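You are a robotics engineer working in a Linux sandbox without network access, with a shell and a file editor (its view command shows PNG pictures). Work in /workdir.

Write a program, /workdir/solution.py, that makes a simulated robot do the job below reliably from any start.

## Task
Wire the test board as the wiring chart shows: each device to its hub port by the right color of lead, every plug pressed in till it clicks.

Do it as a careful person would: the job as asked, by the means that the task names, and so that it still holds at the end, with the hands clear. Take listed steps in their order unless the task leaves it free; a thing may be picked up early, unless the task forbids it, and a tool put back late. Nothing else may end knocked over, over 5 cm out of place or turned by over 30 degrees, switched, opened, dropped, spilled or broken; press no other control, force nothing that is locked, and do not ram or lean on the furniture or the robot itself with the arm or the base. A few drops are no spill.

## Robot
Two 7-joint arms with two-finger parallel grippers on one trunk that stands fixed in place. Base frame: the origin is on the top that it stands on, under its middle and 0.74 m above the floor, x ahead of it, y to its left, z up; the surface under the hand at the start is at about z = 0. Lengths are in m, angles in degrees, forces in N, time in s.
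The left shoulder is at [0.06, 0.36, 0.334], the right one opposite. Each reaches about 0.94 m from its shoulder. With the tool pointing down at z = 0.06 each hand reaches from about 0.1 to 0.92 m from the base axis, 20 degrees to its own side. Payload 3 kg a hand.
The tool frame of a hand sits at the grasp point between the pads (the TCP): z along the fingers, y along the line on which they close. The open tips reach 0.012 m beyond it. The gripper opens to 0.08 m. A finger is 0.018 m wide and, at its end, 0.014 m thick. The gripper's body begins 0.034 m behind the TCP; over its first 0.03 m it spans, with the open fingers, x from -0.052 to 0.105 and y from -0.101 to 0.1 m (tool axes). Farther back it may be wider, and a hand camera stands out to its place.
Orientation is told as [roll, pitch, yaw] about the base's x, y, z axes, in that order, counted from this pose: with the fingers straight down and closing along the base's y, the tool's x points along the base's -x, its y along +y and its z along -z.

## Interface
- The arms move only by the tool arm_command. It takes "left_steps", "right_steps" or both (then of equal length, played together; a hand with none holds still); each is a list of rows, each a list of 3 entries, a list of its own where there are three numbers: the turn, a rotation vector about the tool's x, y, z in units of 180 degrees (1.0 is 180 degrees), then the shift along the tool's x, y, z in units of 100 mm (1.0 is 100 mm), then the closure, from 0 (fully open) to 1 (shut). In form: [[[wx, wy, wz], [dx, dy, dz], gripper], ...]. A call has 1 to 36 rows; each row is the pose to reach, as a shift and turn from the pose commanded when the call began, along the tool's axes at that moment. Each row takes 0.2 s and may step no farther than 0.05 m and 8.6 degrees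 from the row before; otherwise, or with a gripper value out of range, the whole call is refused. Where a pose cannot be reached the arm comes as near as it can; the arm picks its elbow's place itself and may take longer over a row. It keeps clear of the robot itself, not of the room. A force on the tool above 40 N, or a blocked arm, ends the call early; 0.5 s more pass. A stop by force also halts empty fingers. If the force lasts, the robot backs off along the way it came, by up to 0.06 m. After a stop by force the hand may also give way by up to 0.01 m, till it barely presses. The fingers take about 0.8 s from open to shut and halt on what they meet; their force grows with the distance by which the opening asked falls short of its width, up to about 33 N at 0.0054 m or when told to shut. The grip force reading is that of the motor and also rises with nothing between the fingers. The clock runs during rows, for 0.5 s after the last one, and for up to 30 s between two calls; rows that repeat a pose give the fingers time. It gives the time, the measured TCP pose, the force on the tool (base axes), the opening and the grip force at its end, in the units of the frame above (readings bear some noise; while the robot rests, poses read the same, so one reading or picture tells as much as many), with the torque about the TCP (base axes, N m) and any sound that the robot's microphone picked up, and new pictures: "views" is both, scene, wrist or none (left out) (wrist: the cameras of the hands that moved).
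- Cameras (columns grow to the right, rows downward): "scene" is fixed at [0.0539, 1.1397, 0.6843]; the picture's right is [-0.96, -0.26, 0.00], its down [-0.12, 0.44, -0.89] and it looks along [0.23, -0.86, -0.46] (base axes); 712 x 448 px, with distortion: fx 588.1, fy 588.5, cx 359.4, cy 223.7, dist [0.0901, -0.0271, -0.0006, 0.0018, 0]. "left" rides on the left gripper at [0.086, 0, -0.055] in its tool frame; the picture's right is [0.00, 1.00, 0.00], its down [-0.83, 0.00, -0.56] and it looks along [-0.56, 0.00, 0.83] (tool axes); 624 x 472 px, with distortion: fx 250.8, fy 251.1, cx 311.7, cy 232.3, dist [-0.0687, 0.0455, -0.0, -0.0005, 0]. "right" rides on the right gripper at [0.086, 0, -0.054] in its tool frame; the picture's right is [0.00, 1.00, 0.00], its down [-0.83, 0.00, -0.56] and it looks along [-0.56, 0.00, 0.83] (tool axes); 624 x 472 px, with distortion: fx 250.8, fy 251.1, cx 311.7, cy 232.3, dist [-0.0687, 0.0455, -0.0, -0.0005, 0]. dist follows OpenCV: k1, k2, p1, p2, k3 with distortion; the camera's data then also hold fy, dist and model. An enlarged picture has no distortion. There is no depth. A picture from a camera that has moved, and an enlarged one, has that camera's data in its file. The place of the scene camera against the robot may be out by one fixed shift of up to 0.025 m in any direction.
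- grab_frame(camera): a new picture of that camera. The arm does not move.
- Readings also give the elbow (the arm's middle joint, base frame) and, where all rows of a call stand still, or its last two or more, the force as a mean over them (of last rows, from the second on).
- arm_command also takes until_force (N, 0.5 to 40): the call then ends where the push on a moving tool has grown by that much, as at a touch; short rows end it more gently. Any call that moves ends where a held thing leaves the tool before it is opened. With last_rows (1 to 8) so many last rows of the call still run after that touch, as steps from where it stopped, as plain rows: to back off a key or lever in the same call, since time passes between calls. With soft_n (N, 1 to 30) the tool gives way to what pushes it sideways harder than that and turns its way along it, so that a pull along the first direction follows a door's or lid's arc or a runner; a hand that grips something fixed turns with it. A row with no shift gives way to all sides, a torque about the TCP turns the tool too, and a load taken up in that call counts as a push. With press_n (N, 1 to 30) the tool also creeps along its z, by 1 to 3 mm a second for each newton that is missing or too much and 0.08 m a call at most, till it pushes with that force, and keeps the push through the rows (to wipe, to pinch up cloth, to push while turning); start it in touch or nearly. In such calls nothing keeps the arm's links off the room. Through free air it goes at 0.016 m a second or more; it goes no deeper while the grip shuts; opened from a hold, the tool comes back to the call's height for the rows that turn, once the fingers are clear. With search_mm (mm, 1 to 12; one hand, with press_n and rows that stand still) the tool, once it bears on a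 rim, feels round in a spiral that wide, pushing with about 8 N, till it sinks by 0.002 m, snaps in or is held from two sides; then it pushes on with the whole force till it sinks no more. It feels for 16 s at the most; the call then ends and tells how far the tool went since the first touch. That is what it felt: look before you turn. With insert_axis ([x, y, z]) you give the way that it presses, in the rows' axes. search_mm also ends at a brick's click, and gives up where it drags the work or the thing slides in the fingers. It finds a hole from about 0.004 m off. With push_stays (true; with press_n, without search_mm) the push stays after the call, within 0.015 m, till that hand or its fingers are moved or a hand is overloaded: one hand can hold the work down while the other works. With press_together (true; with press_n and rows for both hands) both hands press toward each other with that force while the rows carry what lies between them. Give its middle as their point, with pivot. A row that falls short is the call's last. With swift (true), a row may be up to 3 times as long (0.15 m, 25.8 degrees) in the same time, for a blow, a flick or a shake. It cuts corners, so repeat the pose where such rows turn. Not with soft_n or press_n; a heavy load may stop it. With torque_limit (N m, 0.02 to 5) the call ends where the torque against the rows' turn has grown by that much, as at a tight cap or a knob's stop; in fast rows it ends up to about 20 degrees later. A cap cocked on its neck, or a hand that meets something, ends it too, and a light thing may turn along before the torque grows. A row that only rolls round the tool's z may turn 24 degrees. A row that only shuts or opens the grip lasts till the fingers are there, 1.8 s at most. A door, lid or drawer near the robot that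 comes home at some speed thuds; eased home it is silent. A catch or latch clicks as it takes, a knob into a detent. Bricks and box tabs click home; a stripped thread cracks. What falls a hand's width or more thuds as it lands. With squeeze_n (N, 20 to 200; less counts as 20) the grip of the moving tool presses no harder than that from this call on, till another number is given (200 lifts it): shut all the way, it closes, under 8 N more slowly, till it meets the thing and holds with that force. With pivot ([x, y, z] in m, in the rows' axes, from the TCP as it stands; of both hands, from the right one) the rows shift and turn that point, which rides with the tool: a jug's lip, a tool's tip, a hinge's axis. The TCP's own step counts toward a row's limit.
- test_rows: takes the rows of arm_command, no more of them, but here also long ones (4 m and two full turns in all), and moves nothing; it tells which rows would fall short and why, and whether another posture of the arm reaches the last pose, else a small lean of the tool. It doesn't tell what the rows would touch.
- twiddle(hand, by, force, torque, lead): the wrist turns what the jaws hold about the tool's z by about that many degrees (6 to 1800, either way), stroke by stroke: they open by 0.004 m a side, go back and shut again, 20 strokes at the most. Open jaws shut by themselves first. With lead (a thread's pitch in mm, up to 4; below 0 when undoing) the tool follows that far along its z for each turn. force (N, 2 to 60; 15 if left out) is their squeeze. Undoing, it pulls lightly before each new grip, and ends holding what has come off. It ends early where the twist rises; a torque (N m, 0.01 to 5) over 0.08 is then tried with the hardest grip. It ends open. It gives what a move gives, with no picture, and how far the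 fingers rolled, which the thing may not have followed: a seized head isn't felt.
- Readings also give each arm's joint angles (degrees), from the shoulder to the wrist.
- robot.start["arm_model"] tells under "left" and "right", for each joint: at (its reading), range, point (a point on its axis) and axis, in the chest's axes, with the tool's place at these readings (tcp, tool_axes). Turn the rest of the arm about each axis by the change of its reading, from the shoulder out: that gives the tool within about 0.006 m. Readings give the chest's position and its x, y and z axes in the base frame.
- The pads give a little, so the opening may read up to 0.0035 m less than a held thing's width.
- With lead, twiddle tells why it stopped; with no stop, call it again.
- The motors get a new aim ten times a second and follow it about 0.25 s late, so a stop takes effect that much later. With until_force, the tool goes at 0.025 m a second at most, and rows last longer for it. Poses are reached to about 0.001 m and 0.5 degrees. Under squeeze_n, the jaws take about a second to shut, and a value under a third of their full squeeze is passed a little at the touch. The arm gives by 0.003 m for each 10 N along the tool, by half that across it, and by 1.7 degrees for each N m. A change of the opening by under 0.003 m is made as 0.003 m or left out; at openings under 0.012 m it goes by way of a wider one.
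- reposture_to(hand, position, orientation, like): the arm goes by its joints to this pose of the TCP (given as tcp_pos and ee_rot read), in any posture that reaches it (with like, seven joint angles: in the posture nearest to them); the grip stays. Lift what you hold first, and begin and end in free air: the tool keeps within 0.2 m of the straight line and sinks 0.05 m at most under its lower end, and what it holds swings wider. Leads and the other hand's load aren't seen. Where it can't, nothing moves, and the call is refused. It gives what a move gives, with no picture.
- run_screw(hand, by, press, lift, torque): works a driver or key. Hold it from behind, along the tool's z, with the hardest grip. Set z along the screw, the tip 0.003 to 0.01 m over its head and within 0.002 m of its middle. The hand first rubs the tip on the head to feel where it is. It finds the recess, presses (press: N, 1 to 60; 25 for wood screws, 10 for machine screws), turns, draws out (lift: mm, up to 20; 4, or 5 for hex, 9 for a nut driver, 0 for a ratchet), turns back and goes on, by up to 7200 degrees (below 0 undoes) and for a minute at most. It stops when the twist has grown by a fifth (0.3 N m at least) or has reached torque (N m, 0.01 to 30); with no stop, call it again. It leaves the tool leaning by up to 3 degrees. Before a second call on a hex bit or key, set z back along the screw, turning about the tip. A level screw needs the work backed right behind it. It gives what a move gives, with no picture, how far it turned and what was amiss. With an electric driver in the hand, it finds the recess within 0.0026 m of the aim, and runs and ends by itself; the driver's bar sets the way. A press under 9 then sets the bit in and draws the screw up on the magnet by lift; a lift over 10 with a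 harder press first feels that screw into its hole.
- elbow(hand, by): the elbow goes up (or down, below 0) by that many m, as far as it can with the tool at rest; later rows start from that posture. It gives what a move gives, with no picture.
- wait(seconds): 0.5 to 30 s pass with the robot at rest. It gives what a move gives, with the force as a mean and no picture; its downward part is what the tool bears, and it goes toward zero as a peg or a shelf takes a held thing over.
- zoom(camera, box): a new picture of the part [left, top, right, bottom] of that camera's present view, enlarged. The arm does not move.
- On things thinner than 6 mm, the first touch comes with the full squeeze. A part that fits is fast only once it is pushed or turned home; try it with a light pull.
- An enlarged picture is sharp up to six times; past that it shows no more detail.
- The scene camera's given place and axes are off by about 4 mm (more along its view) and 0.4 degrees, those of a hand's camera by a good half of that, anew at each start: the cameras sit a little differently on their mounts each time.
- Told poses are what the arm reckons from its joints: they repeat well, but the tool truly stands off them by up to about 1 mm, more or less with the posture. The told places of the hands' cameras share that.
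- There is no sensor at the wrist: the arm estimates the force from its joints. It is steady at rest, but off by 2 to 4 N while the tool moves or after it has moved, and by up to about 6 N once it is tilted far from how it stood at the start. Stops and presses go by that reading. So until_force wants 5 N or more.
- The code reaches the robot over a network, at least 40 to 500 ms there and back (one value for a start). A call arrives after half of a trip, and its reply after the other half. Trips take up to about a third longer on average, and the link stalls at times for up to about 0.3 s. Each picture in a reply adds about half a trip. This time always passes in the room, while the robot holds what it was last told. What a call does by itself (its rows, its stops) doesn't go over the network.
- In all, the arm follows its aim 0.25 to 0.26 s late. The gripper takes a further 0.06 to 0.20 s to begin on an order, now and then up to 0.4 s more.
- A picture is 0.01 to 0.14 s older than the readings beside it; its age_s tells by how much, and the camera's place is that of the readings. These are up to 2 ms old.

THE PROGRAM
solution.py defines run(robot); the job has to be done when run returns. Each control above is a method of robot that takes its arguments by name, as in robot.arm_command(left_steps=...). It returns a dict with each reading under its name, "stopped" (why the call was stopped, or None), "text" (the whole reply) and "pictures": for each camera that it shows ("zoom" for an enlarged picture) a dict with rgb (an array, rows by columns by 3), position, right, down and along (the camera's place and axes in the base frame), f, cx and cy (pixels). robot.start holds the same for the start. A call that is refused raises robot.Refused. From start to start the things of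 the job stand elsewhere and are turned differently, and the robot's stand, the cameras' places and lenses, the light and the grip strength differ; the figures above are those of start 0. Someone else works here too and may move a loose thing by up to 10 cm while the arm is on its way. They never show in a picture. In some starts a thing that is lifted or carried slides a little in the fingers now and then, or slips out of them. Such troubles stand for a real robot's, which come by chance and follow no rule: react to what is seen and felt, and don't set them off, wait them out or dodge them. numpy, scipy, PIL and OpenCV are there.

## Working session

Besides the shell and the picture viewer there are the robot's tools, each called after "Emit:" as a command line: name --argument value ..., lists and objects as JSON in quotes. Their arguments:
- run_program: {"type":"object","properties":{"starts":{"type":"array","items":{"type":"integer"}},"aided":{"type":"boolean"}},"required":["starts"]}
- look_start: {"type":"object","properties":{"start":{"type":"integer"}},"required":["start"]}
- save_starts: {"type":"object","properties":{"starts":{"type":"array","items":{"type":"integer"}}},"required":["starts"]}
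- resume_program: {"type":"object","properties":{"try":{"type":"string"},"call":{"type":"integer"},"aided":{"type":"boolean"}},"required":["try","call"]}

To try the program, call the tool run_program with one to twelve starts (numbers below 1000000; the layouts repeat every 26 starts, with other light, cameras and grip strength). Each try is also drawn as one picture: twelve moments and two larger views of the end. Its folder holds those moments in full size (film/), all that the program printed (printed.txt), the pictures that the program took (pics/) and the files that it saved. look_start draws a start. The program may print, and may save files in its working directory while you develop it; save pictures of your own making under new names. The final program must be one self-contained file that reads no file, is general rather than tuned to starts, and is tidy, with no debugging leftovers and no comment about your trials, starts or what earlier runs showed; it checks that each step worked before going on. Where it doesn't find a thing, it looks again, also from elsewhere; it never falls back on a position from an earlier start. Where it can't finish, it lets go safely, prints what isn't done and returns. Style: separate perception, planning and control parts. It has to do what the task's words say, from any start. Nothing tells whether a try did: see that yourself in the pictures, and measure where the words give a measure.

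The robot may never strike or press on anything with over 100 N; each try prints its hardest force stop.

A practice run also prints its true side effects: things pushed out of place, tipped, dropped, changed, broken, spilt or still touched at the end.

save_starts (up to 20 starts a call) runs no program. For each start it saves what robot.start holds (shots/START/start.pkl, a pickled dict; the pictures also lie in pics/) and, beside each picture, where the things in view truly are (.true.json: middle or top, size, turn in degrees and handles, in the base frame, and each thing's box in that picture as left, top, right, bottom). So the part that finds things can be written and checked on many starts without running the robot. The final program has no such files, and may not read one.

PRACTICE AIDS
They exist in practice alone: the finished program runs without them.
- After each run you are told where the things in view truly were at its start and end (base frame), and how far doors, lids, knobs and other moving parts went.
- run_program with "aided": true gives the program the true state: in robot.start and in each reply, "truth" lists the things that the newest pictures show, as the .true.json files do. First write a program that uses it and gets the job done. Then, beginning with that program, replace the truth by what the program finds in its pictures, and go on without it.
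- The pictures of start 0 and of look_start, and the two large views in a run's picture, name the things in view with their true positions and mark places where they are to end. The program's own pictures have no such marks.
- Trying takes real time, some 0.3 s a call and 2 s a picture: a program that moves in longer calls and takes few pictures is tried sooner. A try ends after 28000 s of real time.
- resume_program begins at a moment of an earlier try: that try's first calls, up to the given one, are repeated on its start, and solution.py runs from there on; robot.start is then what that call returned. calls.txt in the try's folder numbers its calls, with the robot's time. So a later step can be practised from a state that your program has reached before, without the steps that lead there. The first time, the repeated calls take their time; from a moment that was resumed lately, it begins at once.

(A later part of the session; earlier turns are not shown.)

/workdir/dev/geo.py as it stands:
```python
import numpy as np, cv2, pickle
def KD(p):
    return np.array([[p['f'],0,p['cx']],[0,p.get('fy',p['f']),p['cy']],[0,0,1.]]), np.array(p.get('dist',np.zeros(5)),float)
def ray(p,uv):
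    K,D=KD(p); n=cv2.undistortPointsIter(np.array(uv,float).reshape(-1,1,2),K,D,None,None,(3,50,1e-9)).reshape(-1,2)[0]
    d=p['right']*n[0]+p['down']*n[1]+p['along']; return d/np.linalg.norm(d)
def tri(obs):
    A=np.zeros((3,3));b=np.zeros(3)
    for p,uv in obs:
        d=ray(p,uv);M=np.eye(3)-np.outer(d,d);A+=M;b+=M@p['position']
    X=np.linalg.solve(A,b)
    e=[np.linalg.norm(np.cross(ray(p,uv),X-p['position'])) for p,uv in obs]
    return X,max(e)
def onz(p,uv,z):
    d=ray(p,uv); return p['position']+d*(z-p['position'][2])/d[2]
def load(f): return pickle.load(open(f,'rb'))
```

View /workdir/view/a.png

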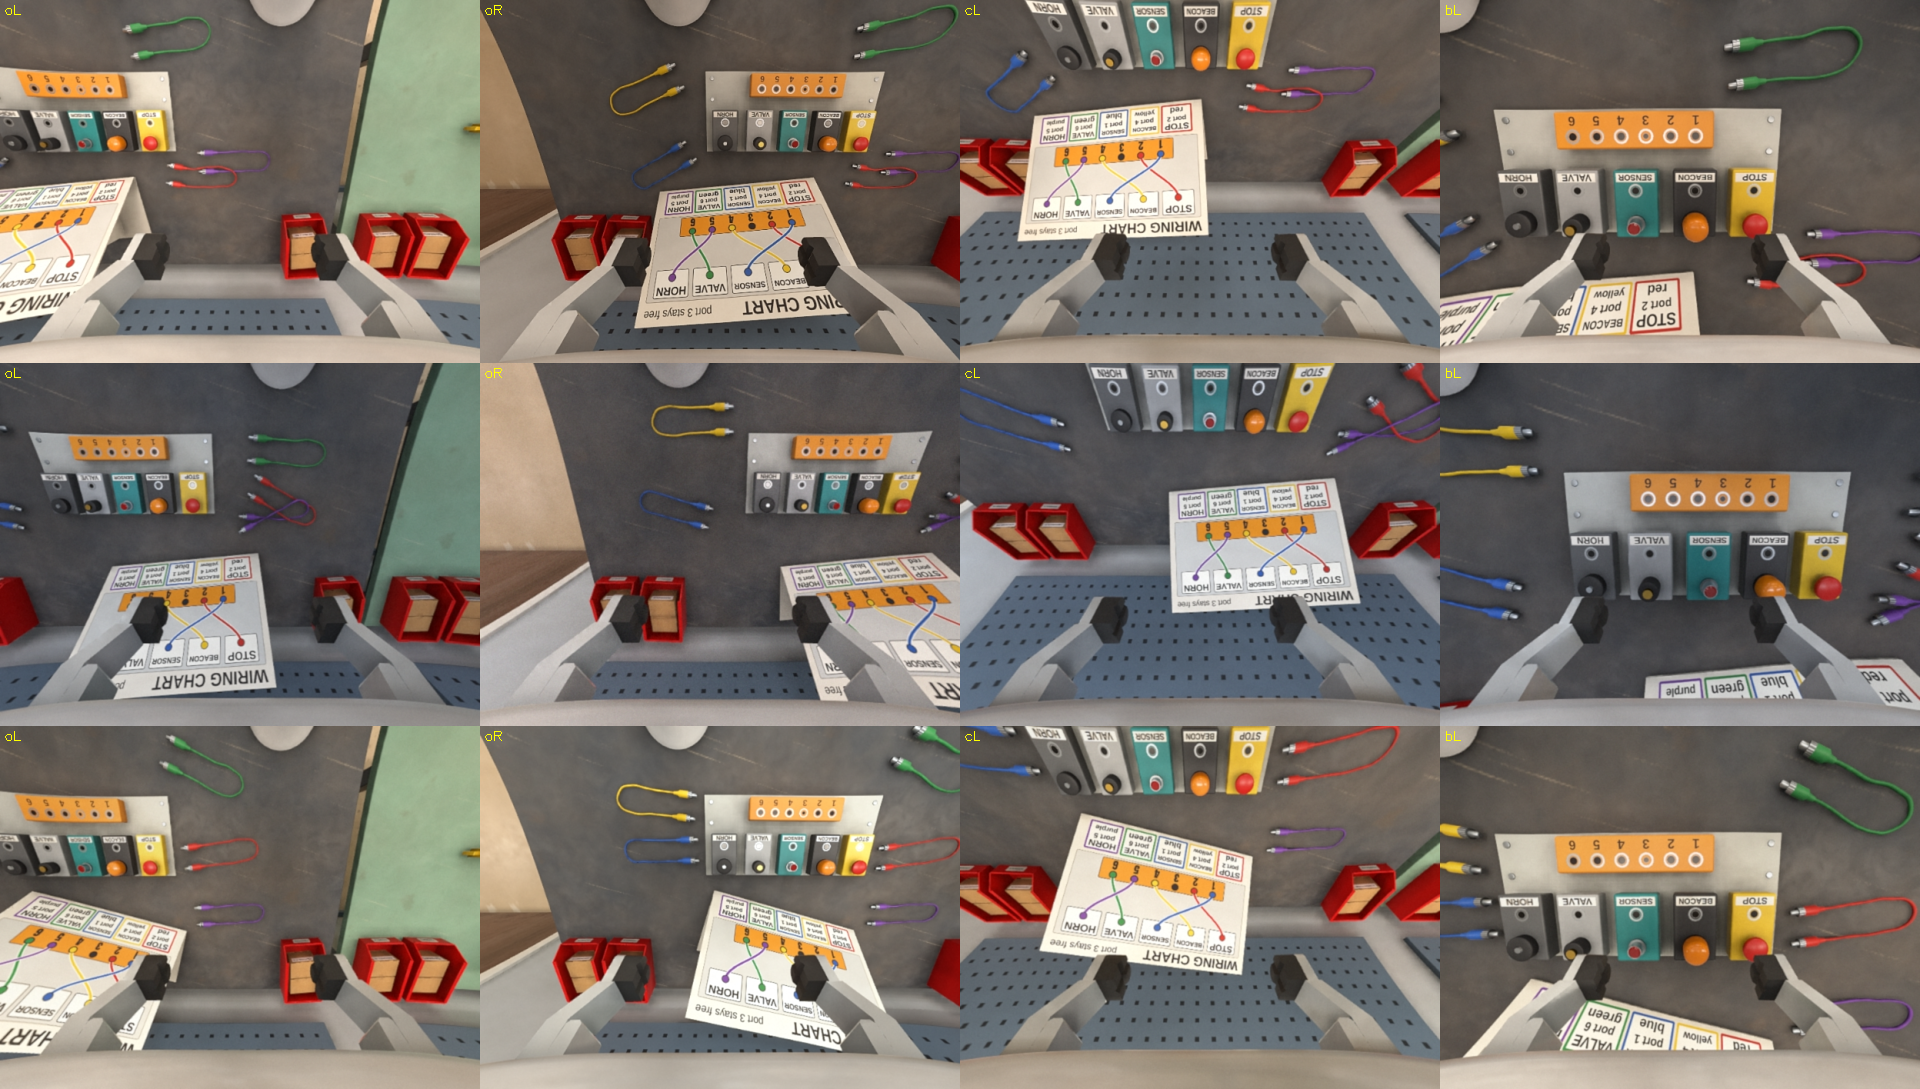

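```bash
cd /workdir; cat > /tmp/c.py <<'EOF'
import sys; sys.path.insert(0,'dev')
from geo import *
import json, colorsys
def proj(p,X):
    K,D=KD(p); A=np.array([p['right'],p['down'],p['along']]); c=(np.atleast_2d(X)-p['position'])@A.T
    return cv2.projectPoints(c,np.zeros(3),np.zeros(3),K,D)[0].reshape(-1,2)
res={}
for i in range(12):
    T=json.load(open(f'runs/009_start{i}/truth.json'))
    for n in ('oL','oR'):
        p=load(f'runs/009_start{i}/{n}.pkl')[0]; im=p['rgb'].astype(float)
        g=np.array([[x,y,0] for x in np.arange(.12,.5,.01) for y in np.arange(-.5,.5,.01)]); uv=proj(p,g).astype(int)
        ok=(uv[:,0]>0)&(uv[:,0]<623)&(uv[:,1]>0)&(uv[:,1]<290); c=im[uv[ok,1],uv[ok,0]]
        tab=np.median(c,0); gain=tab.mean()/tab
        print(i,n,tab,end=' | ')
        seen=set()
        for t in T:
            if 'plug' in t['name'] and tuple(t['centre']) not in seen:
                seen.add(tuple(t['centre']))
                u=proj(p,np.array(t['centre']))[0].round().astype(int)
                if 10<u[0]<610 and 10<u[1]<290:
                    w=im[u[1]-3:u[1]+4,u[0]-3:u[0]+4].reshape(-1,3)*gain; ch=w.max(1)-w.min(1); w=w[ch>=np.percentile(ch,70)].mean(0)
                    h,s,v=colorsys.rgb_to_hsv(*(w/255)); res.setdefault(t['name'],[]).append(((h*360+20)%360-20,s,v,ch.max()/tab.mean()))
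    print()
for k,v in res.items():
    v=np.array(v); print(k,len(v),v.min(0).round(2),np.median(v,0).round(2),v.max(0).round(2))
# chart dots, start 7
a=load('runs/009_start7/cL.pkl')[0]; b=load('runs/009_start7/oL.pkl')[0]
c=np.hstack([cv2.resize(a['rgb'][140:330,260:530],None,fx=3,fy=3,interpolation=2),cv2.resize(b['rgb'][240:430,90:360],None,fx=3,fy=3,interpolation=2)])
cv2.imwrite('view/a.png',c[:,:,::-1])
print([t for t in json.load(open('runs/009_start7/truth.json')) if 'chart' in t['name'] or 'bin' in t['name']][:3])
EOF
python3 /tmp/c.py
```

```text
0 oL [81. 79. 75.] | 0 oR [87. 73. 64.] | 
1 oL [79. 77. 74.] | 1 oR [74. 71. 66.] | 
2 oL [74. 71. 71.] | 2 oR [77. 72. 70.] | 
3 oL [102.  93.  85.] | 3 oR [82. 73. 64.] | 
4 oL [82. 79. 72.] | 4 oR [77. 71. 66.] | 
5 oL [86. 83. 81.] | 5 oR [61. 56. 52.] | 
6 oL [92. 91. 90.] | 6 oR [94. 93. 90.] | 
7 oL [70. 69. 71.] | 7 oR [76. 72. 71.] | 
8 oL [87. 85. 82.] | 8 oR [72. 69. 65.] | 
9 oL [81. 84. 87.] | 9 oR [78. 83. 90.] | 
10 oL [81. 79. 75.] | 10 oR [84. 78. 71.] | 
11 oL [99. 92. 84.] | 11 oR [110. 104.  97.] | 
red plug 36 [-0.18  0.5   0.49  1.3 ] [1.98 0.66 0.67 1.51] [2.62 0.7  0.88 1.7 ]
blue plug 43 [218.49   0.22   0.34   0.85] [221.4    0.66   0.57   1.37] [223.48   0.72   0.78   1.54]
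green plug 28 [134.6    0.48   0.43   0.82] [136.09   0.51   0.53   0.9 ] [137.27   0.55   0.69   1.  ]
purple plug 46 [2.4715e+02 1.8000e-01 4.3000e-01 5.0000e-01] [266.57   0.49   0.6    1.01] [269.96   0.53   0.81   1.16]
yellow plug 30 [44.34  0.52  0.4   1.1 ] [48.56  0.77  0.76  2.01] [51.88  0.81  0.9   2.27]
[{'name': 'wiring chart', 'centre': [0.632, 0.121, 0.133], 'size': [0.42, 0.193, 0.265], 'yaw': -84.0, 'tilt': 0, 'foot_top_z': [0.0, 0.265]}, {'name': 'wiring chart', 'centre': [0.632, 0.121, 0.133], 'size': [0.42, 0.193, 0.265], 'yaw': -84.0, 'tilt': 0, 'foot_top_z': [0.0, 0.265]}, {'name': 'wiring chart', 'centre': [0.632, 0.121, 0.133], 'size': [0.42, 0.193, 0.265], 'yaw': -84.0, 'tilt': 0, 'foot_top_z': [0.0, 0.265]}]
```

View /workdir/view/a.png

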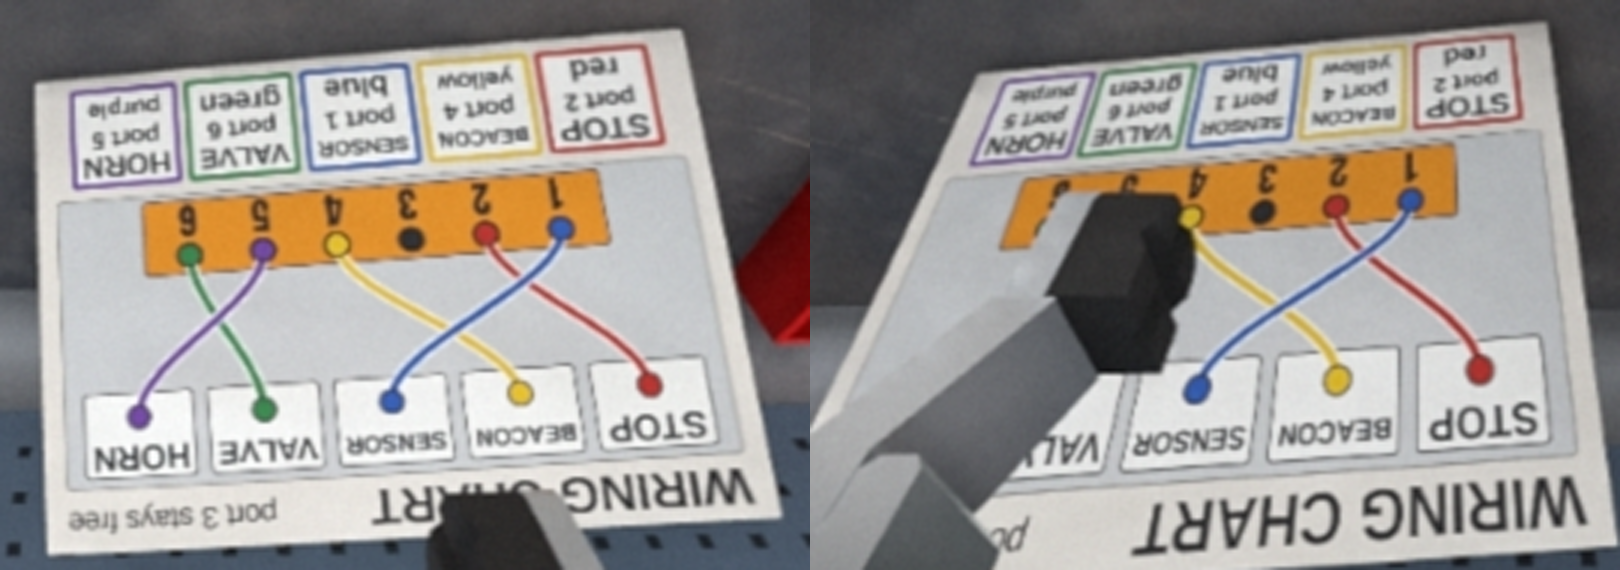

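```bash
cd /workdir; cat > /tmp/c.py <<'EOF'
import sys; sys.path.insert(0,'dev')
from geo import *
np.set_printoptions(precision=1,suppress=True)
a=load('runs/009_start7/cL.pkl')[0]; b=load('runs/009_start7/oL.pkl')[0]
A=lambda u,v:((u+.5)/3-.5+260,(v+.5)/3-.5+140); B=lambda u,v:((u-810+.5)/3-.5+90,(v+.5)/3-.5+240)
y=np.radians(6); R=np.array([[np.cos(y),np.sin(y),0],[-np.sin(y),np.cos(y),0],[0,0,1]]); c=np.array([.632,.121,0])
P=[]
for n,p,q in [('p1',(561,229),(1411,201)),('p2',(485,234),(1336,207)),('p3',(411,239),(1262,212)),('p4',(336,244),(1190,217)),('d0',(650,384),(1479,370)),('d1',(520,392),(1337,380)),('d2',(392,401),(1197,389)),('bl',(682,29),(1547,22)),('br',(37,84),(978,73)),('tl',(781,518),(1617,543)),('bar0',(598,170),(1454,145)),('bar1',(611,244),(1458,214)),('bar2',(143,203),(1021,179)),('bar3',(145,276),(1001,250))]:
    X,e=tri([(a,A(*p)),(b,B(*q))]); X=R@(X-c); P.append(X); print(n,X*1000,round(e*1000,1))
P=np.array(P); k=np.polyfit(P[:,2],P[:,0],1); print('x=k z+b',k*1000,np.degrees(np.arctan(k[0])))
n=R.T@np.array([1,0,-k[0]]); 
for nm,p in [('p5',(263,250)),('p6',(189,255)),('d3',(264,409)),('d4',(139,416)),('tr',(48,554))]:
    d=ray(a,A(*p)); t=(k[1]-n@(a['position']-c))/(n@d); print(nm,R@(a['position']+t*d-c)*1000)
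EOF
python3 /tmp/c.py; grep -h -o '"name": "parts bin"[^}]*' shots/*/pics/*.true.json | cut -c1-130 | sort | uniq | head -8
```

```text
p1 [-32.  112.7 112.9] 0.2
p2 [-31.8  66.5 112.4] 0.2
p3 [-32.9  20.8 113.1] 0.2
p4 [-32.6 -25.2 112.3] 0.3
d0 [ 16.  149.2 197.6] 0.2
d1 [ 16.4  73.8 197. ] 0.1
d2 [ 15.7  -1.8 197.6] 0.1
bl [-94.7 208.9   4.8] 0.1
br [ -97.5 -210.     7.8] 0.4
tl [ 55.9 208.2 264.6] 0.6
bar0 [-50.6 140.2  83.3] 0.2
bar1 [-26.9 140.9 123.1] 0.5
bar2 [ -53.7 -143.6   85.6] 0.5
bar3 [ -25.  -145.2  120.8] 0.3
x=k z+b [588.6 -99.5] 30.482789009790004
p5 [-32.8 -70.6 113.4]
p6 [ -32.9 -116.7  113.2]
d3 [ 16.6 -77.7 197.2]
d4 [  16.5 -153.4  197.1]
tr [  56.4 -212.5  264.9]
"name": "parts bin", "centre": [0.675, -0.48, 0.038], "size": [0.112, 0.17, 0.075], "yaw": -92.0, "tilt": 0, "foot_top_z": [0.0, 0
"name": "parts bin", "centre": [0.675, 0.45, 0.038], "size": [0.112, 0.17, 0.075], "yaw": -87.0, "tilt": 0, "foot_top_z": [0.0, 0.
"name": "parts bin", "centre": [0.675, 0.5, 0.038], "size": [0.112, 0.17, 0.075], "yaw": -87.0, "tilt": 0, "foot_top_z": [0.0, 0.0
"name": "parts bin", "centre": [0.675, 0.55, 0.038], "size": [0.112, 0.17, 0.075], "yaw": -87.0, "tilt": 0, "foot_top_z": [0.0, 0.
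```

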